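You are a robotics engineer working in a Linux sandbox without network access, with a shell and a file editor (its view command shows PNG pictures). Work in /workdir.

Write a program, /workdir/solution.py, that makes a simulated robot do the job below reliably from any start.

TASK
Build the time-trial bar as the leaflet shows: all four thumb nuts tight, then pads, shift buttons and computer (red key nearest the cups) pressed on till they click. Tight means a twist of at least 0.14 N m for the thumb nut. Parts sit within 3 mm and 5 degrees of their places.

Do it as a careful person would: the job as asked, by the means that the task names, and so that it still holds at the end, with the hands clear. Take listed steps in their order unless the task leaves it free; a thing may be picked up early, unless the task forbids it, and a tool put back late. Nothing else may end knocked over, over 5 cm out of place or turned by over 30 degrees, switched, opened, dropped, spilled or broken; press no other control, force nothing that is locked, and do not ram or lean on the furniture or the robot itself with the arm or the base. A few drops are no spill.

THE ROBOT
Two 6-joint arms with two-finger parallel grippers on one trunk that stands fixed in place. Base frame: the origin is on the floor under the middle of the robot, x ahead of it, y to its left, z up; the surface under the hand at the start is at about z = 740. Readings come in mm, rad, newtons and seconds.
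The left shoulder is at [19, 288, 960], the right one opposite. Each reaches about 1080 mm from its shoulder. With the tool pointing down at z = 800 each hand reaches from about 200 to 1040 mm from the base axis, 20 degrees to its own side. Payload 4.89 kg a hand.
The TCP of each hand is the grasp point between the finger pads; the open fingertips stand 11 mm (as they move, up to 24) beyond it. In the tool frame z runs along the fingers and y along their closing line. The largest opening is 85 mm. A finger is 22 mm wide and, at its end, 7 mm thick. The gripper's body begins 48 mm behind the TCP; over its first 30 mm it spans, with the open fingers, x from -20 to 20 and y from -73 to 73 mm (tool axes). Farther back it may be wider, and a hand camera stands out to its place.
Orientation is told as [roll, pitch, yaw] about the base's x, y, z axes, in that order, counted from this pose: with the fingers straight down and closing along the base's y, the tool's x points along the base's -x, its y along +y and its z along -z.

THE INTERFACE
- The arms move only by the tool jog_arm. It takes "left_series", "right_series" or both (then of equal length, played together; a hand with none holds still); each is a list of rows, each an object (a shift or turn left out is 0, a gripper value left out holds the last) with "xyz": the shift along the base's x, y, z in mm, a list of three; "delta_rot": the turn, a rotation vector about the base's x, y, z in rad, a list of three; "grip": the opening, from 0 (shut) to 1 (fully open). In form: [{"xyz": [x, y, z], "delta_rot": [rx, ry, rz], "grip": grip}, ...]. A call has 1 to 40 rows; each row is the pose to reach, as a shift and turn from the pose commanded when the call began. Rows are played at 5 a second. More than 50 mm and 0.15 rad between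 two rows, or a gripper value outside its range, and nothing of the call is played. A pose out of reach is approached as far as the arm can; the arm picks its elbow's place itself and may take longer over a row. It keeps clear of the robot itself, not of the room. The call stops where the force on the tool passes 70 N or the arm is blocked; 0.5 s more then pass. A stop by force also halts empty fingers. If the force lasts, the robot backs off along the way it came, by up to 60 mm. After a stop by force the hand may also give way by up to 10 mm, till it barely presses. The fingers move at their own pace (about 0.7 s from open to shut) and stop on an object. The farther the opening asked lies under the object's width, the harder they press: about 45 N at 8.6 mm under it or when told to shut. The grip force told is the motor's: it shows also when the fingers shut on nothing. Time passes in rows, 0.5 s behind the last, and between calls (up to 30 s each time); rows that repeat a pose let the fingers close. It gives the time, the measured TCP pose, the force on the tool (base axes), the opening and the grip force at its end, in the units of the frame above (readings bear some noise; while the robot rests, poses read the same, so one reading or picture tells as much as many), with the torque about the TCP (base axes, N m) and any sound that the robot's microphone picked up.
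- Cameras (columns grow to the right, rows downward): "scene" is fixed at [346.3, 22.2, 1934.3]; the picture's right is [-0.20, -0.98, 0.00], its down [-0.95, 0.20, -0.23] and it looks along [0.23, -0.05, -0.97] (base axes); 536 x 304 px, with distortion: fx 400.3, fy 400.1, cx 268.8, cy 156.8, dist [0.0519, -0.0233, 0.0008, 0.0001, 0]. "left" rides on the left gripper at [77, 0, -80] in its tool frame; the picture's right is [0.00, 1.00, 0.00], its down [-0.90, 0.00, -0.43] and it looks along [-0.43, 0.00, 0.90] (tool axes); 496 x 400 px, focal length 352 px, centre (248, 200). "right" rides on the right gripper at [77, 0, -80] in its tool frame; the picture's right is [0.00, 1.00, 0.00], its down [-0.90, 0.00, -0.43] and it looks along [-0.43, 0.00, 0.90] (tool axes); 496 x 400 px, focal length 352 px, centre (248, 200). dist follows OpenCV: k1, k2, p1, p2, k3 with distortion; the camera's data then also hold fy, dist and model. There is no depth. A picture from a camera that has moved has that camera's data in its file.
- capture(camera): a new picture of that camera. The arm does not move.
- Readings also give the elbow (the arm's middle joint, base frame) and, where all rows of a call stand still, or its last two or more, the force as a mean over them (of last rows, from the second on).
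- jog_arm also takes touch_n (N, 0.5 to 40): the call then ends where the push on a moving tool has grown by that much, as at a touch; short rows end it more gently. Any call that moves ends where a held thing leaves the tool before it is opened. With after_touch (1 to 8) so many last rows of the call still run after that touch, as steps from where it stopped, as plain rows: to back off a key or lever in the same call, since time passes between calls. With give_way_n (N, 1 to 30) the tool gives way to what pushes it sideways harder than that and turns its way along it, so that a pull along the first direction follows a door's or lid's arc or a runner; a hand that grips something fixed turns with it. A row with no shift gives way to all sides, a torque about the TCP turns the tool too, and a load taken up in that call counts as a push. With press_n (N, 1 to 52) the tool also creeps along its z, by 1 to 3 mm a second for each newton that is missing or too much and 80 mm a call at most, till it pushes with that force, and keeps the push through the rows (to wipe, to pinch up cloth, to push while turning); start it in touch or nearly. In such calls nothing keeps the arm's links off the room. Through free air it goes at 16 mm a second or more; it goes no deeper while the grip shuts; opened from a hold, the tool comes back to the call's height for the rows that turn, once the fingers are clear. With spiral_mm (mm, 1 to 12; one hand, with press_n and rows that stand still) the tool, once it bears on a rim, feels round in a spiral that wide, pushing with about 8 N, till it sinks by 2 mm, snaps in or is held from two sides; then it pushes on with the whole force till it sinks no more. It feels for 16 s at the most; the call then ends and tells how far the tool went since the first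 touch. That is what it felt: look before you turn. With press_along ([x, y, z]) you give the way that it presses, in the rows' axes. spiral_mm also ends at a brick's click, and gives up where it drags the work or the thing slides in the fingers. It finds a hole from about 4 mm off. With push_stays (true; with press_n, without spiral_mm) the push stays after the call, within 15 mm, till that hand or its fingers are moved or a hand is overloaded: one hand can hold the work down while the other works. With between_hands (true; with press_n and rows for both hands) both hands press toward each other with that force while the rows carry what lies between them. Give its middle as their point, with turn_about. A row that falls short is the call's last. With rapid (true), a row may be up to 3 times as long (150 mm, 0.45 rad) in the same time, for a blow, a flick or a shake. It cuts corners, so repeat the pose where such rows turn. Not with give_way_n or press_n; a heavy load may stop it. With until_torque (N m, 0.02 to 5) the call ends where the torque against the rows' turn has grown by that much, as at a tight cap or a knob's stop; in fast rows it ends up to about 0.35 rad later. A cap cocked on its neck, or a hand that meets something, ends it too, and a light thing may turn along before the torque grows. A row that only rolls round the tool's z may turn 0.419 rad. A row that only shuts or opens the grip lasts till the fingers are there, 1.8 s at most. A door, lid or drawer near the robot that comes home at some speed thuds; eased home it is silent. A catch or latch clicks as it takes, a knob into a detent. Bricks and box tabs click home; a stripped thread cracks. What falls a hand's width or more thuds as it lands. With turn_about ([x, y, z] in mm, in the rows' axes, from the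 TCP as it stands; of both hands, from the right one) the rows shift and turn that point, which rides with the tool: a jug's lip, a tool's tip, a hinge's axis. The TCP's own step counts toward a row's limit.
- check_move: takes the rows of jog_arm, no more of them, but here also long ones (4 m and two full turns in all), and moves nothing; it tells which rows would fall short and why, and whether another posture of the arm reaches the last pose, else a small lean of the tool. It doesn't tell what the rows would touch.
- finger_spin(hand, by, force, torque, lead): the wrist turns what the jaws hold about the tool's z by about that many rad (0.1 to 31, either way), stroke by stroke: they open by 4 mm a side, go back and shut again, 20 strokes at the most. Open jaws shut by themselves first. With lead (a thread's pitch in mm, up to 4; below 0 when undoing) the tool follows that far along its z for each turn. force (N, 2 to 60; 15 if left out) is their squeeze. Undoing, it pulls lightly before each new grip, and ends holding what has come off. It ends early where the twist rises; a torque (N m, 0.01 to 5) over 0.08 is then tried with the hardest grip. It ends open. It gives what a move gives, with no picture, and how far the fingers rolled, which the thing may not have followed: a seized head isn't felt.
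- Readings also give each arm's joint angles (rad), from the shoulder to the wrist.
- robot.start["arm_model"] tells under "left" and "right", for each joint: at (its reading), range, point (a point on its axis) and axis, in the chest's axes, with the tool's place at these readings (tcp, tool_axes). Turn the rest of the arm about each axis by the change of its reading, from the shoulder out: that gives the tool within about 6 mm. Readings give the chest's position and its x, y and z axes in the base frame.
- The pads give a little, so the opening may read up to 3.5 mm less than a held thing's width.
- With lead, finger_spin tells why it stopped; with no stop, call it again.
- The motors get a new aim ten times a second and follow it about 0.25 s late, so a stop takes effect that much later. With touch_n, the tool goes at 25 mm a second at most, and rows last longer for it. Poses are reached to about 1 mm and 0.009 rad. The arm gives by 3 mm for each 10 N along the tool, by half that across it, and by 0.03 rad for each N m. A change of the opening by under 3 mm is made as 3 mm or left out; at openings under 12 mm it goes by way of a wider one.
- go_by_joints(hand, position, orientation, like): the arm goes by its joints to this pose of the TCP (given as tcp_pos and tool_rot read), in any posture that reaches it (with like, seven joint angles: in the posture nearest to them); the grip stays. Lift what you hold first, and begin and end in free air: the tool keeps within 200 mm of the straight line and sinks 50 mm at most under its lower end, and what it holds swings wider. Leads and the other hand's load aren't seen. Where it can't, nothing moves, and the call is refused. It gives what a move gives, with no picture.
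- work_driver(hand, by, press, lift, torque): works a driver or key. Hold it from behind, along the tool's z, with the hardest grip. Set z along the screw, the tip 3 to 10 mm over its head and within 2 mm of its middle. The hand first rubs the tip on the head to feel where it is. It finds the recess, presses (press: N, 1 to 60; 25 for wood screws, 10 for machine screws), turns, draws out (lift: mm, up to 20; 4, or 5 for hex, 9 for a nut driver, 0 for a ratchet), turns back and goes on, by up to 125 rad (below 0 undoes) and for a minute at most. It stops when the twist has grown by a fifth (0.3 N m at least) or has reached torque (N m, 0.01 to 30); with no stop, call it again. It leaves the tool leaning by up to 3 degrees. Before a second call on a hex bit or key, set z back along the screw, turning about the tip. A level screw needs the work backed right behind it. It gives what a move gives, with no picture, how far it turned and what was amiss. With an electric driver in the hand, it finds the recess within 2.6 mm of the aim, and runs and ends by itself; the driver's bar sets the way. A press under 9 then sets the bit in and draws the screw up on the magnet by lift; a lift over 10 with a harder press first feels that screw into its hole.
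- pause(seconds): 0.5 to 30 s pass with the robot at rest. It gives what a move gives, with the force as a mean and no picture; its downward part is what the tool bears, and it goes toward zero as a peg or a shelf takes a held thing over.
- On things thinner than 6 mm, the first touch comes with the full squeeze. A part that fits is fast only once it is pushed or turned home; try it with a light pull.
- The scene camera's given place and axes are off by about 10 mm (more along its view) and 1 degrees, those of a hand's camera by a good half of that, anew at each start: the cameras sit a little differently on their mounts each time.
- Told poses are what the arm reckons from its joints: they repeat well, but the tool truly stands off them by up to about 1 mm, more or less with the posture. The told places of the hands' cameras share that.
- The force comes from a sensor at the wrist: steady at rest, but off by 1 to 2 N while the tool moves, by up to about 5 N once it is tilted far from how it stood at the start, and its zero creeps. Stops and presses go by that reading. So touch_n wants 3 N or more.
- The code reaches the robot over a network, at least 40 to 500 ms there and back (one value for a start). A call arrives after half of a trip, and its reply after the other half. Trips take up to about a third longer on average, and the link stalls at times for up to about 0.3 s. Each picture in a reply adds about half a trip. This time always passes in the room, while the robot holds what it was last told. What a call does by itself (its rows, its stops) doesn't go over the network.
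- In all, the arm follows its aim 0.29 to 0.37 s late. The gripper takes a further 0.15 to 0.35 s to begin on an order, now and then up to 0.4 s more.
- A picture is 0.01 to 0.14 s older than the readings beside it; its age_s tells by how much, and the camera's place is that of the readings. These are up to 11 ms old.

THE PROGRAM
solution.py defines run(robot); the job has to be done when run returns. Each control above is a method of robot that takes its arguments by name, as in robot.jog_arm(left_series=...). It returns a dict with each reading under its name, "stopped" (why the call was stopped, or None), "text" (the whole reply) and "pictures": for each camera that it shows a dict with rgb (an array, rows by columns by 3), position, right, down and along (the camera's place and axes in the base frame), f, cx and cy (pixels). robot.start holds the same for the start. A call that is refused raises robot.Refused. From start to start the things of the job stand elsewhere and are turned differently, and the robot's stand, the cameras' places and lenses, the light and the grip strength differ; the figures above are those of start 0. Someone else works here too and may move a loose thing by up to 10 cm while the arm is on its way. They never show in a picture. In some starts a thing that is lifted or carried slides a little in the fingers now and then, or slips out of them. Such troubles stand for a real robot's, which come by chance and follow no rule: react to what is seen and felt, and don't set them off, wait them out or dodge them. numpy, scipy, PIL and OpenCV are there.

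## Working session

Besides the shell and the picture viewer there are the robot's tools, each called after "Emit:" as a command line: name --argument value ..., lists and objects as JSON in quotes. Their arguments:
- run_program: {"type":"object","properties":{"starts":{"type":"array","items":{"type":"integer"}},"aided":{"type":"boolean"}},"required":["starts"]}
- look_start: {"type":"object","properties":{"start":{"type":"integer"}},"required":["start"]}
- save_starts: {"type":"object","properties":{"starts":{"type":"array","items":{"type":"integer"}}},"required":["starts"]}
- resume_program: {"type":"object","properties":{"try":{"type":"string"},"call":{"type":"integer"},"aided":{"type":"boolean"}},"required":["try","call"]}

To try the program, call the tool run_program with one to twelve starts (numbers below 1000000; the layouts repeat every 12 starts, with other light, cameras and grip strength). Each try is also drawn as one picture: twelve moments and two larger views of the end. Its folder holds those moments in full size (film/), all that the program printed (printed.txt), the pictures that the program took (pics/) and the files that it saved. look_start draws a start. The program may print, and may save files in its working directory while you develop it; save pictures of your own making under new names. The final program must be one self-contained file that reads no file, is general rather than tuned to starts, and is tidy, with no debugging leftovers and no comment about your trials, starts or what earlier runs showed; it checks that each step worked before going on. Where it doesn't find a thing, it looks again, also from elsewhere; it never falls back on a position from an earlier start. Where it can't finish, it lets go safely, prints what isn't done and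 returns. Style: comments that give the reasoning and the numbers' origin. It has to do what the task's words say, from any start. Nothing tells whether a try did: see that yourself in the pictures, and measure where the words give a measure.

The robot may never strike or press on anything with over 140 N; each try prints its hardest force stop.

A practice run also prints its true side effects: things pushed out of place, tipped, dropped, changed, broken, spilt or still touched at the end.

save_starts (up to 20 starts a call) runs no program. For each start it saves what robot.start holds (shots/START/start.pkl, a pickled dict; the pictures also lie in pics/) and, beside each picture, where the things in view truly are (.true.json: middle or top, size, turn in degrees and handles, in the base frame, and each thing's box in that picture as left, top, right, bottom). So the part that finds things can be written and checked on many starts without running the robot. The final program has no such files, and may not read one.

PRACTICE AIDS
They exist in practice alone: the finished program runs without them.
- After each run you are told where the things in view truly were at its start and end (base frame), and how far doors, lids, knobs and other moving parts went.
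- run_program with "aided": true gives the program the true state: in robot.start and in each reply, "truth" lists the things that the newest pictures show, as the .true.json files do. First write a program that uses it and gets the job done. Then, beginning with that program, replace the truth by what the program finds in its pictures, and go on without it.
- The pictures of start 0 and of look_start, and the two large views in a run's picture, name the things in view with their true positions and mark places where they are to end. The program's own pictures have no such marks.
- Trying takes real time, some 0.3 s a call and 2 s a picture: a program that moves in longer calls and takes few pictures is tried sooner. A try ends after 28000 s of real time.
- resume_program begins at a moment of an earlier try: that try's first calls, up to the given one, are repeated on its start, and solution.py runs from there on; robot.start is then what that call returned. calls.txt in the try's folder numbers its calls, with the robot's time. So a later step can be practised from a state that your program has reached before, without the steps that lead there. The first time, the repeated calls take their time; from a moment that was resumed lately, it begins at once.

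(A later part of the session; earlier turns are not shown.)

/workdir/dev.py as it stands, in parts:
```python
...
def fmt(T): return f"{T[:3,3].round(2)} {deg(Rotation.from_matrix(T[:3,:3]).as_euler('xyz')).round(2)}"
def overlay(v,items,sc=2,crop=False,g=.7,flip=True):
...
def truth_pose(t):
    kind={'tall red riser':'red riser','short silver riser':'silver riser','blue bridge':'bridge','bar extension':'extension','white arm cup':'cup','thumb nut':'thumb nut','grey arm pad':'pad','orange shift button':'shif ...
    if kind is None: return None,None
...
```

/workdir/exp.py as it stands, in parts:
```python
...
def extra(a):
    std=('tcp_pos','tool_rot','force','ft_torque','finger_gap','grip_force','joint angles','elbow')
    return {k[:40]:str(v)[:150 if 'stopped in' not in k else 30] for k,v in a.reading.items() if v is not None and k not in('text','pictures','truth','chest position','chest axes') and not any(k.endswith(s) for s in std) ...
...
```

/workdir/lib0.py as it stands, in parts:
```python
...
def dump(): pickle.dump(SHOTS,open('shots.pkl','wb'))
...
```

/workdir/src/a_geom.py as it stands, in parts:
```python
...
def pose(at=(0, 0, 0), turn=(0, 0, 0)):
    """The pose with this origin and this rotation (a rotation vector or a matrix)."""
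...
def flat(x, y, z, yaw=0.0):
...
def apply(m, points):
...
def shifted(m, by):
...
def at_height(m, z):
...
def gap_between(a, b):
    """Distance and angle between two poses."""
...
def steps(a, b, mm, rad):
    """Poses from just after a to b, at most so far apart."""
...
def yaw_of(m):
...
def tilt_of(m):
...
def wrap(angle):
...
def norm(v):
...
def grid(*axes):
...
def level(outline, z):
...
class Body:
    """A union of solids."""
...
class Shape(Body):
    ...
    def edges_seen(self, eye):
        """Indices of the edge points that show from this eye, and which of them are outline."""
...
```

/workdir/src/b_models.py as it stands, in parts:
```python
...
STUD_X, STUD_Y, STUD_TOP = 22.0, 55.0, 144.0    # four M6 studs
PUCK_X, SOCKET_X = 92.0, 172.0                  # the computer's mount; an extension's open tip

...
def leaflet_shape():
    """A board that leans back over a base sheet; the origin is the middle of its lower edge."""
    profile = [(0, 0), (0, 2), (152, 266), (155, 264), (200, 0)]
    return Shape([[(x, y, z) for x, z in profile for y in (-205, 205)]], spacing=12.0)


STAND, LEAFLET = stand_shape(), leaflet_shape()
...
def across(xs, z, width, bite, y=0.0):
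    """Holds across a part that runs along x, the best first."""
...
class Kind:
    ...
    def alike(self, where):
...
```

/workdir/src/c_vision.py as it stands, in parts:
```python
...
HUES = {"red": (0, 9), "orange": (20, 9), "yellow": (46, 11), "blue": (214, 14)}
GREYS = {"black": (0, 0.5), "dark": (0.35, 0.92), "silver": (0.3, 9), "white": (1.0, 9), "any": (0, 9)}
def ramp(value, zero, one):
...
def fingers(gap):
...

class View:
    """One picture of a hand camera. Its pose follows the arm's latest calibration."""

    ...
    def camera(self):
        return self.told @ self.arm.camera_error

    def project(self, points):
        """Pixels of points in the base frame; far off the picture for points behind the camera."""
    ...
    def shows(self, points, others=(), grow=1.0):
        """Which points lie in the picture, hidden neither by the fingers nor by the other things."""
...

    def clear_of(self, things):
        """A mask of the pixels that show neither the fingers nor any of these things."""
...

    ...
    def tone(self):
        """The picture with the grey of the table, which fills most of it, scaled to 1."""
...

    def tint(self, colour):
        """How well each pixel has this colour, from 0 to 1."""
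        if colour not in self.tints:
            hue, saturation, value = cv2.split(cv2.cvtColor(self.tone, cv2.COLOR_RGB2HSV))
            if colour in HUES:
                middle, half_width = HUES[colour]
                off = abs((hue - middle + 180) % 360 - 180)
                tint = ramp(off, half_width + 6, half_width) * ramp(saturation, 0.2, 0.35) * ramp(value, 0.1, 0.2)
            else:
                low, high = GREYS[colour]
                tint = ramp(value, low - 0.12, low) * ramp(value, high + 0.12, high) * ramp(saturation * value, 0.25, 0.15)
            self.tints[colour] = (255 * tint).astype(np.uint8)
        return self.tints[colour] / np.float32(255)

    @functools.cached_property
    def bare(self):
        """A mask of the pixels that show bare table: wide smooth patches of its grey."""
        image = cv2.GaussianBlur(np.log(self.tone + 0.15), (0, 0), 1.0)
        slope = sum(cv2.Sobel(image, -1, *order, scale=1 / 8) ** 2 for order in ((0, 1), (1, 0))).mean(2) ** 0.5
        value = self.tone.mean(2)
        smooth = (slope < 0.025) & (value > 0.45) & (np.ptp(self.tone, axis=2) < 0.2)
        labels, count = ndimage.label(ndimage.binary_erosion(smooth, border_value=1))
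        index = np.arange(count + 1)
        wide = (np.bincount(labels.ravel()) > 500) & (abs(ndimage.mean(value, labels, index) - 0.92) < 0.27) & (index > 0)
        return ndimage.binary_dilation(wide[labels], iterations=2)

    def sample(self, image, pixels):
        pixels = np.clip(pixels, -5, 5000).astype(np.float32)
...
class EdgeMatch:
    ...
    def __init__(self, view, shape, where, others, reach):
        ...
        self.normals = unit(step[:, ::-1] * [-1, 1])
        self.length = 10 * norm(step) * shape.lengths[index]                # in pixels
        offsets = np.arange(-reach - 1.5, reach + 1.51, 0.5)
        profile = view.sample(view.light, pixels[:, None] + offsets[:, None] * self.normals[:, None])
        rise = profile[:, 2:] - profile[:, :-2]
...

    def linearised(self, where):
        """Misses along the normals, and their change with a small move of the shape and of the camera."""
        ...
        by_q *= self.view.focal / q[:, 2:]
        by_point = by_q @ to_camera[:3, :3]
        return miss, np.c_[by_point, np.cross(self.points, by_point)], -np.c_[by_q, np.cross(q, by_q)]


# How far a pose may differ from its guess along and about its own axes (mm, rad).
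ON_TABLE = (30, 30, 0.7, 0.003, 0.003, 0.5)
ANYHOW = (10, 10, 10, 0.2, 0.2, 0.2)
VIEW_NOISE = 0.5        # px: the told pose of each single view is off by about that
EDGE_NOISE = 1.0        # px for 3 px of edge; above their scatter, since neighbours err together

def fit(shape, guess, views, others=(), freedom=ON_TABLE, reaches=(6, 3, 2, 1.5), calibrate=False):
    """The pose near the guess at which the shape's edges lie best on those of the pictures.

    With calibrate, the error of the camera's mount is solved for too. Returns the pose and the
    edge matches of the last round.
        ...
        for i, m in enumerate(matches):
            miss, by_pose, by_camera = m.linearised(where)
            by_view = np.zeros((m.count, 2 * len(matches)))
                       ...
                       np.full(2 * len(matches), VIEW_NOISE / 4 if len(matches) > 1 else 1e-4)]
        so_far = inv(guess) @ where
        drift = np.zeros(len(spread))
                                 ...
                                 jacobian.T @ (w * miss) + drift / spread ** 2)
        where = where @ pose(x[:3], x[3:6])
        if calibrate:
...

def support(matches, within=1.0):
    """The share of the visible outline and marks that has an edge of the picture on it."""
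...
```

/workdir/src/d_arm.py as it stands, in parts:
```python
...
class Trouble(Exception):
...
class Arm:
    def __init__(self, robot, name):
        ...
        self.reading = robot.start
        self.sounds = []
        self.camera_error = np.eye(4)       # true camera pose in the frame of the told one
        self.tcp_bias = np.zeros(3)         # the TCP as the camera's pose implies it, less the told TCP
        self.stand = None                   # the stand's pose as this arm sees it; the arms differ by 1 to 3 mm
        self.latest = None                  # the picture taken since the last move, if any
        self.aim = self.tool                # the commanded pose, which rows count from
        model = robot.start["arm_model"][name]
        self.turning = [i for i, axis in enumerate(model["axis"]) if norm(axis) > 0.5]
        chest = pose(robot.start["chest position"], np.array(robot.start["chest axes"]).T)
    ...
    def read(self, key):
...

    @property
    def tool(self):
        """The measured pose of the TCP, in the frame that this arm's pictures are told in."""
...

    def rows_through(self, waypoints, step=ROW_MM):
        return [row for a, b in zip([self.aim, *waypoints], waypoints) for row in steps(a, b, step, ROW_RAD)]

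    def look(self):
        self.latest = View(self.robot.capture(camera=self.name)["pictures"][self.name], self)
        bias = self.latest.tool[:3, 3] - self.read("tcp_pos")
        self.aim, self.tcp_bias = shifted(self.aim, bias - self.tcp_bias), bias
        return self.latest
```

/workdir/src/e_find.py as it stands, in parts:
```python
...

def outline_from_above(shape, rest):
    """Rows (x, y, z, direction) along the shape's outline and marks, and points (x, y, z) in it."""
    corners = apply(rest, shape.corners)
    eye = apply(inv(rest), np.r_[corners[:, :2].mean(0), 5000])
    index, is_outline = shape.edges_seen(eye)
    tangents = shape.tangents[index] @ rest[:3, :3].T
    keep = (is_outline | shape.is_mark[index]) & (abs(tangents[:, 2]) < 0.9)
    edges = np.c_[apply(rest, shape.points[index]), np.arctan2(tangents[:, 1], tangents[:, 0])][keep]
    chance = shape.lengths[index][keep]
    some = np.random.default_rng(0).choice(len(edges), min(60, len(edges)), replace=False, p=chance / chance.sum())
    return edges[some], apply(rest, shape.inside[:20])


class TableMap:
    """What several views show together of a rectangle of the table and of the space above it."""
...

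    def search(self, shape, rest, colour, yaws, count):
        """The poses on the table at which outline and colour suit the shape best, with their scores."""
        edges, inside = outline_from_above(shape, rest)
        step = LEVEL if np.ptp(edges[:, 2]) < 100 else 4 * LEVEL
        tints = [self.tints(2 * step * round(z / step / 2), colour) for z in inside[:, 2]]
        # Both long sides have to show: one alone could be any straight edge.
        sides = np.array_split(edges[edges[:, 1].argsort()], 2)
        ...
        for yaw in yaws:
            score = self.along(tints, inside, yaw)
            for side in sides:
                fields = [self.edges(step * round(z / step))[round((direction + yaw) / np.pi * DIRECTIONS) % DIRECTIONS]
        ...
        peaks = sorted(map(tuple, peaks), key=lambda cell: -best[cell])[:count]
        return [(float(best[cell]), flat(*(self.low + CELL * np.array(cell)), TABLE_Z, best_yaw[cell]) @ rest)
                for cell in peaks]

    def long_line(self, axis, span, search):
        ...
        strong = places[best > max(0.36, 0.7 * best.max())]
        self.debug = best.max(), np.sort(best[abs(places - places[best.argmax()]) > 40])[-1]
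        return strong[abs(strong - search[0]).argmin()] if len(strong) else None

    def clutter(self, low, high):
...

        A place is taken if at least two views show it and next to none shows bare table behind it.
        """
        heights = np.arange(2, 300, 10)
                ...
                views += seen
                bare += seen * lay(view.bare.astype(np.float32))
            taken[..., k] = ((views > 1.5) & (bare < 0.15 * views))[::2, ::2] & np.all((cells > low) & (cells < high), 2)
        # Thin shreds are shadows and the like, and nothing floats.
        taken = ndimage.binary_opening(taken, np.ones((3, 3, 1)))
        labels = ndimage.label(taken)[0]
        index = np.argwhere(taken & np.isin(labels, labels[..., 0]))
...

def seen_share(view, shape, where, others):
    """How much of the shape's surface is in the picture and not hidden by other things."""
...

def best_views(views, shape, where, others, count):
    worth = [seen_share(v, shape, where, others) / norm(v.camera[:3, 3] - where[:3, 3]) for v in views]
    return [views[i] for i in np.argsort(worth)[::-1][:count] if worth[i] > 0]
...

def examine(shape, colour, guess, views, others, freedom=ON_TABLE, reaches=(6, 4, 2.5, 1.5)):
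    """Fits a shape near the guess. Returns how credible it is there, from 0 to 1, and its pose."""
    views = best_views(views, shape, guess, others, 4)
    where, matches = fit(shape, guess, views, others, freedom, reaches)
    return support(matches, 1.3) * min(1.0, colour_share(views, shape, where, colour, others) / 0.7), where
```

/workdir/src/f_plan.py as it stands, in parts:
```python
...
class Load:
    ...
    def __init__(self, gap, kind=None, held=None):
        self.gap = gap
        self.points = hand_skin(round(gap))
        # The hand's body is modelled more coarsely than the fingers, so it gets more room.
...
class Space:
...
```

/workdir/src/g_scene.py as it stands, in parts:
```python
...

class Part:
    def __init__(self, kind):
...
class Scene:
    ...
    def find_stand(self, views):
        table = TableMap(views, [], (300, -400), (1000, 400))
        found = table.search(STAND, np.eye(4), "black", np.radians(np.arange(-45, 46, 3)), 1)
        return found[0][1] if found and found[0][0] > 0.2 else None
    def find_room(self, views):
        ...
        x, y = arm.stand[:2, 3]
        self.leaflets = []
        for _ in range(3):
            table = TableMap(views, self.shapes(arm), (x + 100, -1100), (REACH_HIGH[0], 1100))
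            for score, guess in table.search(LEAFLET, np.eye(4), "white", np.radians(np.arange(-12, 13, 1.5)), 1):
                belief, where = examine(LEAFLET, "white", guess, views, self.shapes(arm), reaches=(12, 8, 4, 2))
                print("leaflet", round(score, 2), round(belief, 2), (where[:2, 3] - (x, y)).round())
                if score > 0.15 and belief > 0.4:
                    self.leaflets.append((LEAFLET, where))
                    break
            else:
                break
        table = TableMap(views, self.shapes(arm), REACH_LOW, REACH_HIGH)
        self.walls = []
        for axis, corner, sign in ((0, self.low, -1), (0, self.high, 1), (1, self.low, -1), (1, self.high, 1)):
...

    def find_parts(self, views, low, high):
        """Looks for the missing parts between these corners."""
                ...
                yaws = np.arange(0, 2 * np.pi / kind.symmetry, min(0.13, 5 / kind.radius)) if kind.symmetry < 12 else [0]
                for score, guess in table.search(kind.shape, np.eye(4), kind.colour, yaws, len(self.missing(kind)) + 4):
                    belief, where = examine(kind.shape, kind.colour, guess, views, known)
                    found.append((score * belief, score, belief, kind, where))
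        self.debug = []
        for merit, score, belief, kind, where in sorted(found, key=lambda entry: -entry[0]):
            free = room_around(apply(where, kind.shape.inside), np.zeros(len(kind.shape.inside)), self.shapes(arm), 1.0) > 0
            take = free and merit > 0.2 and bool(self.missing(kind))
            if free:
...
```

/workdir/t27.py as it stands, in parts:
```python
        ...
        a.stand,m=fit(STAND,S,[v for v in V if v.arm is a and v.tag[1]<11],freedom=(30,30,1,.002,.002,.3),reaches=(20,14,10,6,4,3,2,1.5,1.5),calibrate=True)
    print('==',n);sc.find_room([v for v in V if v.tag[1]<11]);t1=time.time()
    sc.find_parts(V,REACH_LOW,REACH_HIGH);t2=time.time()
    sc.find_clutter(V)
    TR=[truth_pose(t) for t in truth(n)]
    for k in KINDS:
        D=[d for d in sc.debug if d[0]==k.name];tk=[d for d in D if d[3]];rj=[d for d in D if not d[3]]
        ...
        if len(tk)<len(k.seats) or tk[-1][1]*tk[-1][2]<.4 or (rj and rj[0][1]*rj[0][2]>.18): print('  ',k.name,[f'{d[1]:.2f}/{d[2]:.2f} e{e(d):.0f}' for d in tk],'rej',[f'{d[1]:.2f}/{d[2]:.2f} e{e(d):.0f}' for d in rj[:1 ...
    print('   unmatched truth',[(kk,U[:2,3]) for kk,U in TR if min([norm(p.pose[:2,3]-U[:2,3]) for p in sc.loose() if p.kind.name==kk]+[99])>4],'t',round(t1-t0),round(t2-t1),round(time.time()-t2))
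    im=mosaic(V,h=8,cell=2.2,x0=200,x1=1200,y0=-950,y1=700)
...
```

View /workdir/v/a.png

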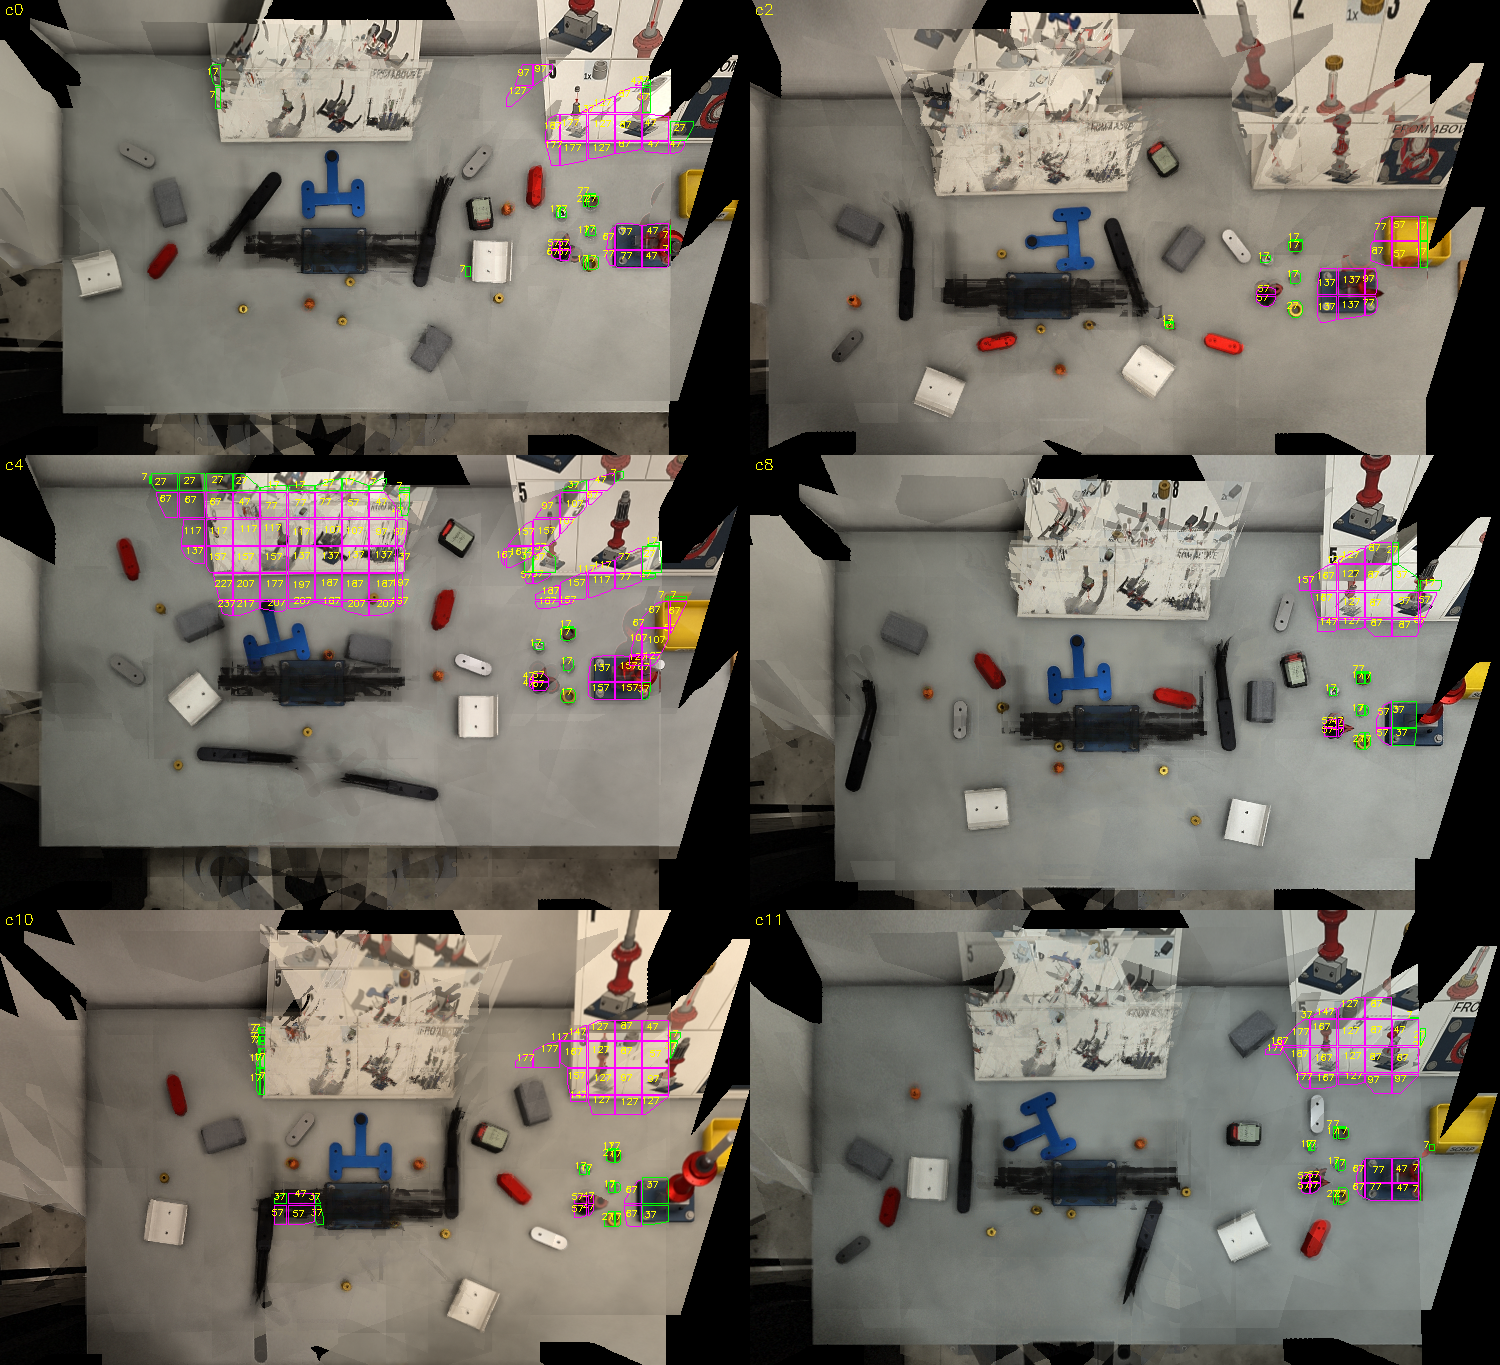

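```bash
cd /workdir; python - <<'E'
s=open('src/e_find.py').read()
s=s.replace('''def outline_from_above(shape, rest):
    """Rows (x, y, z, direction) along the shape's outline and marks, and points (x, y, z) in it."""
    corners = apply(rest, shape.corners)
    eye = apply(inv(rest), np.r_[corners[:, :2].mean(0), 5000])
    index, is_outline = shape.edges_seen(eye)
    tangents = shape.tangents[index] @ rest[:3, :3].T
    keep = (is_outline | shape.is_mark[index]) & (abs(tangents[:, 2]) < 0.9)
    edges = np.c_[apply(rest, shape.points[index]), np.arctan2(tangents[:, 1], tangents[:, 0])][keep]
    chance = shape.lengths[index][keep]
    some = np.random.default_rng(0).choice(len(edges), min(60, len(edges)), replace=False, p=chance / chance.sum())
    return edges[some], apply(rest, shape.inside[:20])
''','''def pattern(shape, rest=np.eye(4)):
    """Rows (x, y, z, direction) along the shape's outline and marks from above, and points in it."""
    corners = apply(rest, shape.corners)
    eye = apply(inv(rest), np.r_[corners[:, :2].mean(0), 5000])
    index, is_outline = shape.edges_seen(eye)
    tangents = shape.tangents[index] @ rest[:3, :3].T
    keep = (is_outline | shape.is_mark[index]) & (abs(tangents[:, 2]) < 0.9)
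    edges = np.c_[apply(rest, shape.points[index]), np.arctan2(tangents[:, 1], tangents[:, 0])][keep]
    chance = shape.lengths[index][keep]
    some = np.random.default_rng(0).choice(len(edges), min(60, len(edges)), replace=False, p=chance / chance.sum())
    return edges[some], apply(rest, shape.inside[:20])


def leaflet_corner(side):
    """The pattern of one lower corner of a leaflet, which is seldom in view as a whole."""
    along = np.arange(0.0, 160, 10)
    bottom = [(0, side * (205 - t), 0, np.pi / 2) for t in along]
    upright = [(0.57 * z, side * 205, z, 0) for z in along // 40 * 20]
    return np.array(bottom + upright), np.array([(0.57 * z, side * (195 - t), z) for z in (10, 40) for t in along])
''')
s=s.replace('''    def search(self, shape, rest, colour, yaws, count):
        """The poses on the table at which outline and colour suit the shape best, with their scores."""
        edges, inside = outline_from_above(shape, rest)
        step = LEVEL if np.ptp(edges[:, 2]) < 100 else 4 * LEVEL
''','''    def search(self, edges, inside, colour, yaws, count):
        """The poses on the table at which outline and colour suit a pattern best, with their scores."""
        step = LEVEL if np.ptp(edges[:, 2]) < 100 else 4 * LEVEL
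''').replace('''TABLE_Z, best_yaw[cell]) @ rest)
                for cell in peaks]''','''TABLE_Z, best_yaw[cell])) for cell in peaks]''')
s=s.replace('''        A place is taken if at least two views show it and next to none shows bare table behind it.
''','''        A place is taken if it is in view and next to no view shows bare table behind it.
''').replace('''((views > 1.5) & (bare < 0.15 * views))[::2, ::2] & np.all((cells > low) & (cells < high), 2)
        # Thin shreds are shadows and the like, and nothing floats.
        taken = ndimage.binary_opening(taken, np.ones((3, 3, 1)))
''','''((views > (0.5 if k else 1.5)) & (bare < 0.15 * views))[::2, ::2]
        # Thin shreds are shadows and the like, and what is there stands on the table.
        taken[..., 0] &= np.all((cells > low) & (cells < high), axis=2)
        taken = ndimage.binary_opening(taken & taken[..., :1], np.ones((3, 3, 1)))
''')
open('src/e_find.py','w').write(s)
s=open('src/c_vision.py').read()
s=s.replace('''        """A mask of the pixels that show bare table: wide smooth patches of its grey."""''','''        """A mask of the pixels that show bare table: wide smooth patches of its grey, and shade."""''')
s=s.replace("(value > 0.45) & (np.ptp","(value > 0.3) & (np.ptp").replace("ndimage.binary_dilation(wide[labels], iterations=2)","ndimage.binary_dilation(wide[labels] | (labels > 0) & (value < 0.8), iterations=2)")
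open('src/c_vision.py','w').write(s)
s=open('src/g_scene.py').read()
s=s.replace('table.search(STAND, np.eye(4), "black"','table.search(*pattern(STAND), "black"').replace('table.search(kind.shape, np.eye(4), kind.colour','table.search(*pattern(kind.shape), kind.colour')
a=s.index('        self.leaflets = []\n        for _ in');b=s.index('        table = TableMap(views, self.shapes(arm), REACH_LOW')
s=s[:a]+'''        self.leaflets = []
        known = self.shapes(arm)
        table = TableMap(views, known, (x + 100, -1200), (REACH_HIGH[0], 1200))
        found = []
        for side in (1, -1):
            for score, guess in table.search(*leaflet_corner(side), "white", np.radians(np.arange(-15, 16, 1.5)), 4):
                belief, where = examine(LEAFLET, "white", guess, views, known, reaches=(12, 8, 4, 2))
                found.append((score * belief, where))
                print("leaflet", side, round(score, 2), round(belief, 2), (where[:2, 3] - (x, y)).round())
        for merit, where in sorted(found, key=lambda entry: -entry[0]):
            if merit > 0.2 and not overlaps(LEAFLET, where, self.shapes(arm)):
                self.leaflets.append((LEAFLET, where))
'''+s[b:]
s=s.replace('''            free = room_around(apply(where, kind.shape.inside), np.zeros(len(kind.shape.inside)), self.shapes(arm), 1.0) > 0
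            take = free and merit > 0.2 and''','''            free = not overlaps(kind.shape, where, self.shapes(arm))
            take = free and merit > least and''').replace("def find_parts(self, views, low, high):","def find_parts(self, views, low, high, least):").replace("        self.debug = []\n","")
s=s.replace('''class Part:''','''def overlaps(shape, where, things):
    return room_around(apply(where, shape.inside), np.zeros(len(shape.inside)), things, 1.0) < 0


class Part:''')
open('src/g_scene.py','w').write(s)
s=open('t27.py').read()
s=s.replace("sc.find_parts(V,REACH_LOW,REACH_HIGH);","sc.debug=[];sc.find_parts(V,REACH_LOW,REACH_HIGH,.4);sc.debug=[d for d in sc.debug if d[3]];sc.missing() and sc.find_parts(V,REACH_LOW,REACH_HIGH,.15);")
open('t27.py','w').write(s)
E
python t27.py 0 1 2 4 7 > o1.txt 2>&1 & python t27.py 8 9 10 11 > o2.txt 2>&1; wait; cat o1.txt o2.txt | grep -v ^edge | awk '!/^leaflet/ || $3*$4>0.1' | sed 's/leaflet//' | tr '\n' '|' | sed 's/|==/\n==/g; s/|   /\n   /g'
```

```text
== 0| 1 0.58 0.85 [243.  46.]| 1 0.51 0.5 [256.  43.]| 1 0.47 0.35 [ 247. -218.]| 1 0.46 0.45 [ 246. -136.]| -1 0.49 0.47 [242. 246.]| -1 0.49 0.52 [242. 105.]| -1 0.49 0.86 [243.  35.]| -1 0.48 0.4 [242. 269.]
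   silver riser ['0.54/0.90 e0', '0.50/0.79 e1'] rej ['0.39/0.56 e480']
   thumb nut ['0.56/0.98 e1', '0.50/1.00 e1', '0.50/0.98 e1', '0.51/0.75 e1'] rej ['0.31/0.66 e213']
   unmatched truth [] t 21 15 4
== 1| 1 0.46 0.71 [242. -42.]| 1 0.42 0.55 [244. -88.]| 1 0.42 0.62 [ 245. -151.]| 1 0.4 0.9 [ 240. -676.]| -1 0.56 0.3 [246. -50.]| -1 0.49 0.61 [242.  -3.]| -1 0.48 0.56 [242.  14.]| -1 0.43 0.45 [240. 156.]
   unmatched truth [] t 4 12 3
== 2| 1 0.52 0.52 [228.  19.]| 1 0.45 0.37 [ 240. -679.]| 1 0.43 0.54 [230. -88.]| 1 0.43 0.32 [232. -87.]| -1 0.46 0.78 [227.  10.]| -1 0.46 0.55 [220. 220.]| -1 0.43 0.68 [224.  84.]| -1 0.42 0.38 [221. 243.]
   thumb nut ['0.60/0.97 e1', '0.55/0.96 e0', '0.53/0.94 e0', '0.39/0.88 e0'] rej ['0.34/0.63 e626']
   pad ['0.62/0.74 e1', '0.49/0.81 e1'] rej ['0.29/0.48 e320']
   unmatched truth [] t 6 14 3
== 4| 1 0.61 0.94 [242.  12.]| 1 0.48 0.42 [ 246. -197.]| 1 0.48 0.52 [ 247. -176.]| 1 0.46 0.66 [246. -95.]| -1 0.58 0.43 [246.   5.]| -1 0.54 0.46 [240. 212.]| -1 0.52 0.39 [239. 234.]| -1 0.5 0.34 [239. 237.]
   silver riser ['0.75/0.98 e1', '0.54/0.73 e1'] rej ['0.41/0.56 e391']
   pad ['0.57/0.77 e1', '0.50/0.72 e1'] rej ['0.31/0.40 e711']
   unmatched truth [] t 16 14 2
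== 7| 1 0.62 0.62 [240.   4.]| 1 0.45 0.6 [ 238. -104.]| 1 0.43 0.68 [ 236. -676.]| 1 0.42 0.34 [ 248. -182.]| -1 0.48 0.57 [237. 205.]| -1 0.47 0.42 [243. 233.]| -1 0.46 0.91 [238.  -6.]| -1 0.45 0.74 [238.  61.]
   cup ['0.65/0.84 e1', '0.58/0.68 e1'] rej ['0.25/0.24 e384']
   unmatched truth [] t 4 13 2
== 8| 1 0.44 0.84 [244.  -7.]| 1 0.44 0.64 [ 240. -218.]| 1 0.44 0.75 [ 242. -115.]| 1 0.41 0.51 [ 240. -265.]| -1 0.57 0.9 [243. -18.]| -1 0.49 0.53 [245.  52.]| -1 0.47 0.5 [246.  26.]| -1 0.46 0.27 [249. 196.]
   thumb nut ['0.58/0.97 e1', '0.58/0.96 e1', '0.53/0.99 e1', '0.44/0.79 e1'] rej ['0.32/0.78 e403']
   pad ['0.61/0.94 e1', '0.47/0.75 e1'] rej ['0.33/0.74 e233']
   unmatched truth [] t 15 15 3
== 9| 1 0.59 0.7 [240.  10.]| 1 0.5 0.34 [265.   4.]| 1 0.42 0.65 [241. -98.]| 1 0.4 0.51 [ 242. -199.]| -1 0.57 0.5 [243.   6.]| -1 0.46 0.34 [242. 212.]| -1 0.44 0.56 [240.  68.]| -1 0.42 0.29 [242. 237.]
   pad ['0.62/0.96 e0', '0.51/0.62 e2'] rej ['0.34/0.53 e468']
   unmatched truth [] t 5 14 3
== 10| 1 0.47 0.67 [239.   3.]| 1 0.42 0.5 [ 238. -103.]| 1 0.42 0.53 [ 238. -675.]| 1 0.42 0.41 [251.   2.]| -1 0.54 0.79 [238.  -5.]| -1 0.45 0.3 [238. 206.]| -1 0.45 0.49 [240.  62.]
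   silver riser ['0.50/0.85 e1', '0.46/0.77 e1'] rej ['0.40/0.39 e428']
   thumb nut ['0.59/0.97 e2', '0.48/0.98 e1', '0.38/0.89 e1', '0.40/0.55 e1'] rej ['0.31/0.68 e374']
   unmatched truth [] t 10 13 3
== 11| 1 0.57 0.83 [229.  37.]| 1 0.41 0.4 [ 232. -145.]| 1 0.41 0.52 [ 231. -172.]| -1 0.57 0.47 [232.  31.]| -1 0.49 0.61 [229.  92.]| -1 0.45 0.54 [230.  69.]| -1 0.44 0.31 [226. 263.]
   pad ['0.50/0.82 e1', '0.54/0.62 e1'] rej ['0.35/0.69 e418']
   unmatched truth [] t 11 14 3|
```

```bash
cd /workdir; python - <<'E'
s=open('src/e_find.py').read()
s=s.replace('''def pattern(shape, rest=np.eye(4)):
    """Rows (x, y, z, direction) along the shape's outline and marks from above, and points in it."""''','''def pattern(shape, colour, rest=np.eye(4)):
    """Rows (x, y, z, direction) along the shape's outline and marks from above, and points of its colour."""''')
s=s.replace("return edges[some], apply(rest, shape.inside[:20])","return edges[some], {colour: apply(rest, shape.inside[:20])}")
a=s.index('    along = np.arange(0.0, 160');b=s.index('class TableMap')
s=s[:a]+'''    along, y = np.arange(0.0, 160, 10), side * LEAFLET_WIDTH / 2
    bottom = [(0, y - side * t, 0, np.pi / 2) for t in along]
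    upright = [(0.57 * z, y, z, 0) for z in along // 40 * 20]
    # The bare table beside it tells the corner from the printed frames.
    return np.array(bottom + upright), {"white": np.array([(0.57 * z, y - side * (t + 10), z) for z in (10, 40) for t in along]),
                                        "bare": grid((10, 30), y + side * np.array([15, 30]), (0,))}


'''+s[b:]
s=s.replace("def search(self, edges, inside, colour, yaws, count):","def search(self, edges, patches, yaws, count):")
s=s.replace('''        tints = [self.tints(2 * step * round(z / step / 2), colour) for z in inside[:, 2]]
''','').replace('''            score = self.along(tints, inside, yaw)
''','''            score = np.ones(self.size, np.float32)
            for colour, points in patches.items():
                score *= self.along([self.tints(2 * step * round(z / step / 2), colour) for z in points[:, 2]], points, yaw)
''')
s=s.replace("lay(view.bare.astype(np.float32))",'lay(view.tint("bare"))')
open('src/e_find.py','w').write(s)
s=open('src/c_vision.py').read()
a=s.index('    def tint(self');b=s.index('    def sample')
s=s[:a]+'''    def tint(self, colour):
        """How well each pixel has this colour, from 0 to 1."""
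        if colour not in self.tints:
            hue, saturation, value = cv2.split(cv2.cvtColor(self.tone, cv2.COLOR_RGB2HSV))
            if colour in HUES:
                middle, half_width = HUES[colour]
                off = abs((hue - middle + 180) % 360 - 180)
                tint = ramp(off, half_width + 6, half_width) * ramp(saturation, 0.2, 0.35) * ramp(value, 0.1, 0.2)
            elif colour in GREYS:
                low, high = GREYS[colour]
                tint = ramp(value, low - 0.12, low) * ramp(value, high + 0.12, high) * ramp(saturation * value, 0.25, 0.15)
            else:
                tint = self.bare()
            self.tints[colour] = (255 * tint).astype(np.uint8)
        return self.tints[colour] / np.float32(255)

    def bare(self):
        """A mask of the pixels that show bare table: wide smooth patches of its grey, and shade."""
        image = cv2.GaussianBlur(np.log(self.tone + 0.15), (0, 0), 1.0)
        slope = sum(cv2.Sobel(image, -1, *order, scale=1 / 8) ** 2 for order in ((0, 1), (1, 0))).mean(2) ** 0.5
        value = self.tone.mean(2)
        smooth = (slope < 0.025) & (value > 0.3) & (np.ptp(self.tone, axis=2) < 0.2)
        labels, count = ndimage.label(ndimage.binary_erosion(smooth, border_value=1))
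        wide = (np.bincount(labels.ravel()) > 500) & (ndimage.mean(value, labels, np.arange(count + 1)) < 1.19)
        return ndimage.binary_dilation((labels > 0) & (wide[labels] | (value < 0.8)), iterations=2)

'''+s[b:]
open('src/c_vision.py','w').write(s)
s=open('src/b_models.py').read()
s=s.replace("for y in (-205, 205)]]","for y in (-LEAFLET_WIDTH / 2, LEAFLET_WIDTH / 2)]]").replace("PUCK_X, SOCKET_X = ","LEAFLET_WIDTH = 420.0\nPUCK_X, SOCKET_X = ")
open('src/b_models.py','w').write(s)
s=open('src/g_scene.py').read()
s=s.replace('pattern(STAND), "black"','pattern(STAND, "black")').replace('pattern(kind.shape), kind.colour','pattern(kind.shape, kind.colour)').replace('leaflet_corner(side), "white",','leaflet_corner(side),').replace("np.arange(-15, 16, 1.5)), 4)","np.arange(-15, 16, 1.5)), 2)")
open('src/g_scene.py','w').write(s)
E
cat > t28.py <<'E'
from t27 import *
import dev
for n in map(int,sys.argv[1:]):
    A=mk(n);sc=Scene(A);d=pickle.load(open(f'runs/015_start{n}/shots.pkl','rb'));V=[View(p,A[h=='right']) for h,t,p in d['shots']]
    s=pickle.load(open(f'v/scene{n}.pkl','rb'))
    for a,S,e in zip(A,s['stand'],s['err']): a.stand=S;a.camera_error=e
    print('==',n);sc.find_room(V)
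    o=[]
    for w in (410,416,420,424,430):
        dev.LEAFLET_WIDTH=w;o.append(round(examine(leaflet_shape(),'white',sc.leaflets[0][1],V,sc.built(A[0]),reaches=(8,4,2))[0],2))
    dev.LEAFLET_WIDTH=420;print('w',*o)
E
python t28.py 0 1 2 4 7 > o1.txt 2>&1 & python t28.py 8 9 10 11 > o2.txt 2>&1; wait; cat o1.txt o2.txt | grep -v ^edge | sed 's/leaflet//' | tr '\n' '|' | sed 's/|==/\n==/g; s/|   /\n   /g'
```

```text
== 0| 1 0.56 0.9 [ 239. -678.]| 1 0.48 0.95 [243.  41.]| -1 0.42 0.95 [243.  41.]| -1 0.2 0.33 [310.  43.]|w 0.83 0.86 0.88 0.91 0.92
== 1| 1 0.5 0.96 [ 239. -678.]| 1 0.36 0.79 [242. -47.]| -1 0.51 0.63 [245. -45.]| -1 0.24 0.12 [ 312. -546.]|w 0.96 0.92 0.91 0.91 0.91
== 2| 1 0.44 0.89 [226.  15.]| 1 0.31 0.41 [ 239. -682.]| -1 0.36 0.77 [227.  15.]| -1 0.29 0.16 [ 467. -352.]|w 0.49 0.55 0.89 0.27 0.21
== 4| 1 0.61 1.0 [243.   7.]| 1 0.52 0.51 [ 242. -681.]| -1 0.53 0.94 [242.   7.]| -1 0.23 0.27 [300.  11.]|w 0.32 0.69 0.95 0.57 0.34
== 7| 1 0.5 0.98 [239.  -1.]| 1 0.5 0.28 [ 239. -683.]| -1 0.41 0.8 [239.  -1.]| -1 0.25 0.32 [ 249. -188.]|w 0.33 0.28 0.98 0.79 0.22
== 8| 1 0.53 0.89 [ 237. -680.]| 1 0.4 0.93 [244. -12.]| -1 0.49 0.66 [246. -11.]| -1 0.23 0.34 [298. -11.]|w 0.51 0.89 0.89 0.89 0.89
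== 9| 1 0.53 0.85 [240.   5.]| 1 0.5 0.53 [ 240. -680.]| -1 0.53 0.85 [240.   5.]| -1 0.25 0.15 [245. 514.]|w 0.32 0.51 0.88 0.18 0.16
== 10| 1 0.57 0.64 [ 239. -679.]| 1 0.4 0.97 [239.   1.]| -1 0.38 0.9 [238.   1.]| -1 0.2 0.13 [463. -90.]|w 0.45 0.54 0.9 0.22 0.47
== 11| 1 0.54 0.96 [ 237. -680.]| 1 0.44 0.94 [229.  31.]| -1 0.52 0.95 [229.  31.]| -1 0.25 0.29 [433.   8.]|w 1.0 1.0 1.0 0.95 0.92|
```

```bash
cd /workdir; python - <<'E'
s=open('src/c_vision.py').read()
a=s.index('class View:');b=s.index('    @property\n    def camera')
s=s[:a]+'''class Sight:
    """What a hand camera has in view from one tool pose. It follows the arm's latest calibration."""

    def __init__(self, arm, tool, gap):
        self.arm, self.tool = arm, tool
        self.fingers = (fingers(round(gap)), tool)
        self.focal = arm.lens["f"]
        self.centre = np.array([arm.lens["cx"], arm.lens["cy"]]) - 0.5
        self.size = np.array(np.shape(arm.lens["rgb"])[1::-1])

'''+s[b:]
s=s.replace("return self.told @ self.arm.camera_error","return self.tool @ CAMERA_MOUNT @ self.arm.camera_error")
s=s.replace('''    def clear_of(self, things):''','''    def share(self, shape, where, others):
        """How much of the shape is in the picture and not hidden by other things."""
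        return self.shows(apply(where, shape.points[::1 + len(shape.points) // 40]), others).mean()


class View(Sight):
    """One picture of a hand camera."""

    def __init__(self, picture, arm):
        axes = Rotation.from_matrix(np.array([picture["right"], picture["down"], picture["along"]]).T)
        super().__init__(arm, pose(picture["position"], axes.as_matrix()) @ inv(CAMERA_MOUNT), arm.gap)
        self.rgb = np.asarray(picture["rgb"])
        # Blur acts on light, not on stored values: only in linear light does an edge keep its place.
        self.light = cv2.GaussianBlur((self.rgb.astype(np.float32) / 255) ** 2.2, (0, 0), 0.6)
        self.tints = {}

    def clear_of(self, things):''')
s=s.replace('''        self.length = 10 * norm(step) * shape.lengths[index]                # in pixels
''','''        self.length = 10 * norm(step) * shape.lengths[index]                # in pixels
        self.scale = view.focal / norm(apply(where, self.points) - view.camera[:3, 3])     # pixels a mm
''')
a=s.index('def support(')
s=s[:a]+'''def support(matches):
    """The share of the visible outline and marks that has an edge of the picture on it."""
    hit = total = 0.0
    for m in matches:
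        length = m.length * (m.outline | m.is_mark)
        hit += (length * m.strength * (abs(m.offset) < np.maximum(1.3, 0.6 * m.scale))).sum()
        total += length.sum()
    return hit / max(total, 20.0)
'''
open('src/c_vision.py','w').write(s)
s=open('src/e_find.py').read()
a=s.index('def seen_share');b=s.index('def best_views')
s=s[:a]+s[b:]
s=s.replace("seen_share(v, shape, where, others)","v.share(shape, where, others)").replace("support(matches, 1.3)","support(matches)")
s=s.replace("        self.debug = best.max(), np.sort(best[abs(places - places[best.argmax()]) > 40])[-1]\n","")
s=s.replace("reaches=(6, 4, 2.5, 1.5)):\n    \"\"\"Fits a shape near","reaches=(8, 5, 3, 2)):\n    \"\"\"Fits a shape near")
open('src/e_find.py','w').write(s)

s=open('src/d_arm.py').read()
s=s.replace('''        self.sounds = []
''','''        self.lens = robot.start["pictures"][name]
        self.heard = ""
''')
s=s.replace('''        self.latest = None
        self.aim = self.tool
        return self.reading
''','''        self.heard += str(self.reading.get("heard") or "")
        self.latest = None
        self.aim = self.tool
        return self.reading
''')
a=s.index('    def rows_through');b=s.index('    def look')
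s=s[:a]+'''    def rows_through(self, waypoints, step=ROW_MM):
        return [row for a, b in zip([self.aim, *waypoints], waypoints) for row in steps(a, b, step, ROW_RAD)]

    def travel(self, rows, gap=None):
        """Plays rows that should meet nothing."""
        stopped = self.play(rows, gap)
        if stopped:
            raise Trouble(f"the {self.name} arm was stopped: {stopped}")
        if gap_between(rows[-1], self.tool)[0] > 8:
            raise Trouble(f"the {self.name} arm fell short")

    def exactly(self, target):
        """Goes to a pose close by, to 0.3 mm across.

        The arm doesn't act on steps under about 1 mm and ends each move off by chance. So it
        comes in from a little way off, again if need be.
        """
        for _ in range(5):
            self.travel(self.rows_through([shifted(target, (2.5, 2.5, 2.5)) @ pose(turn=(0.02, 0.02, 0.02)), target]))
            if norm((self.tool - target)[:2, 3]) < 0.3 and gap_between(target, self.tool)[1] < 0.006:
                break

    def grip(self, gap):
        self.play([self.aim], gap)

    def relax(self, free):
        """Backs off along the fingers till the force is as in free air. The arm gives 0.3 mm a newton."""
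        for _ in range(4):
            along = self.aim[:3, 2]
            push = (free - self.read("force")) @ along
            if push < 4:
                break
            self.play(self.rows_through([shifted(self.aim, -0.3 * push * along)], 5))

'''+s[b:]
open('src/d_arm.py','w').write(s)
E
cat > src/g_scene.py <<'E'


# ---------------------------------------------------------------------------------------------
# The scene: what is known of the room and of where each part is
# ---------------------------------------------------------------------------------------------

REACH_LOW, REACH_HIGH = (180.0, -950.0), (1280.0, 950.0)    # nothing beyond can meet a hand


def overlaps(shape, where, things):
    return room_around(apply(where, shape.inside), np.zeros(len(shape.inside)), things, 1.0) < 0


def key_forward(views, where):
    """Whether the computer's red key shows at its front end, rather than at the back as modelled."""
    key = grid((-27, -24), (-8, 0, 8), (18,))
    back, front = (sum(view.sample(view.tint("red"), view.project(apply(where, key * [sign, 1, 1]))[None]).sum()
                       for view in views) for sign in (1, -1))
    return front > back


class Part:
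    def __init__(self, kind):
        self.kind = kind
        self.pose = None        # where it lies loose; None while it is held, mounted or missing
        self.seat = None        # its place on the stand, once it is mounted
        self.last = None        # where it was last known to be
        self.held = False

    @property
    def middle(self):
        return apply(self.pose, self.kind.shape.bounds.mean(0))

    def lose(self, near):
        self.pose, self.held, self.last = None, False, np.r_[near[:2], TABLE_Z]


class Scene:
    def __init__(self, arms):
        self.arms = arms
        self.parts = [Part(kind) for kind in KINDS for _ in kind.seats]
        self.leaflets, self.walls, self.clutter = [], [], []
        self.parked = {}        # each arm's body at its resting place
        self.decoys = []        # kinds and places at which a close look showed something else
        self.low, self.high = np.array(REACH_LOW), np.array(REACH_HIGH)     # the table's corners

    def loose(self, kind=None):
        return [p for p in self.parts if p.pose is not None and kind in (None, p.kind)]

    def missing(self, kind=None):
        return [p for p in self.parts if p.pose is None and p.seat is None and not p.held and kind in (None, p.kind)]

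    def built(self, arm):
        if arm.stand is None:
            return []
        return [(STAND, arm.stand)] + [(p.kind.shape, arm.stand @ p.seat) for p in self.parts if p.seat is not None]

    def shapes(self, arm, but=None):
        """All things of known shape, which may hide others in a picture."""
        return self.built(arm) + self.leaflets + [(p.kind.shape, p.pose) for p in self.loose() if p is not but]

    def fixed(self, arm):
        return self.clutter + self.walls + [body for other, body in self.parked.items() if other is not arm]

    def space(self, arm, but=None):
        return Space(arm, self.shapes(arm, but) + self.fixed(arm))

    def space_ahead(self, arm, part):
        """The space as it will be when it is this part's turn."""
        step = KINDS.index(part.kind)
        built = [(kind.shape, arm.stand @ seat) for kind in KINDS[:step + 1] for seat in kind.seats]
        later = [(p.kind.shape, p.pose) for p in self.loose() if p is not part and KINDS.index(p.kind) >= step]
        return Space(arm, [(STAND, arm.stand)] + built + later + self.leaflets + self.fixed(arm))

    def find_stand(self, views):
        table = TableMap(views, [], (300, -400), (1000, 400))
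        found = table.search(*pattern(STAND, "black"), np.radians(np.arange(-45, 46, 3)), 1)
        return found[0][1] if found and found[0][0] > 0.2 else None

    def find_leaflets(self, views):
        arm = self.arms[0]
        known = self.built(arm)
        table = TableMap(views, known, (arm.stand[0, 3] + 100, -1200), (REACH_HIGH[0], 1200))
        found = []
        for side in (1, -1):
            for score, guess in table.search(*leaflet_corner(side), np.radians(np.arange(-15, 16, 1.5)), 2):
                belief, where = examine(LEAFLET, "white", guess, views, known, reaches=(12, 8, 4, 2))
                found.append((score * belief, where))
        self.leaflets = []
        for merit, where in sorted(found, key=lambda entry: -entry[0]):
            if merit > 0.11 and not overlaps(LEAFLET, where, self.shapes(arm)):
                self.leaflets.append((LEAFLET, where))

    def find_edges(self, views):
        """The table's edges. A wall is assumed on each but the front one."""
        arm = self.arms[0]
        table = TableMap(views, self.shapes(arm), REACH_LOW, REACH_HIGH)
        self.walls = []
        for axis, corner, sign in ((0, self.low, -1), (0, self.high, 1), (1, self.low, -1), (1, self.high, 1)):
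            span = (self.low[0], self.high[0]) if axis else arm.stand[1, 3] + np.array([-600, 600])
            edge = table.long_line(axis, span, arm.stand[axis, 3] + sign * np.array([280, 1500]))
            if edge is not None:
                corner[axis] = edge
                if (axis, sign) != (0, -1):
                    extent = [(-2000, 2000), (-2000, 2000), (0, 2500)]
                    extent[axis] = (edge, edge + sign * 1000)
                    self.walls.append((Body([box(*extent)]), np.eye(4)))

    def find_clutter(self, views):
        table = TableMap(views, self.shapes(self.arms[0]), self.low, self.high)
        self.clutter = [(Body([solid]), np.eye(4)) for solid in table.clutter(self.low + 25, self.high - 25)]

    def judge(self, kind, guess, views, known):
        """How credible a part of this kind is near the guess, and its pose there."""
        belief, where = examine(kind.shape, kind.colour, guess, views, known)
        if kind.name == "computer" and key_forward(best_views(views, kind.shape, where, known, 2), where):
            belief, where = examine(kind.shape, kind.colour, where @ flat(0, 0, 0, np.pi), views, known)
        return belief, where

    def find_parts(self, views, least, low=REACH_LOW, high=REACH_HIGH):
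        """Looks for the missing parts between two corners. Returns those found, with their merits."""
        arm = views[-1].arm
        known = self.shapes(arm)
        table = TableMap(views, known, np.maximum(low, self.low - 30), np.minimum(high, self.high + 30))
        guesses, found = [], {}
        for kind in KINDS:
            if self.missing(kind):
                # Steps of yaw that move the far end by 5 mm.
                yaws = np.arange(0, 2 * np.pi / kind.symmetry, min(0.13, 5 / kind.radius)) if kind.symmetry < 12 else [0]
                for score, guess in table.search(*pattern(kind.shape, kind.colour), yaws, len(self.missing(kind)) + 5):
                    belief, where = self.judge(kind, guess, views, known)
                    if belief > 0.5 and not any(k is kind and norm(at - where[:3, 3]) < 10 for k, at in self.decoys):
                        guesses.append((score * belief, kind, where))
        for merit, kind, where in sorted(guesses, key=lambda entry: -entry[0]):
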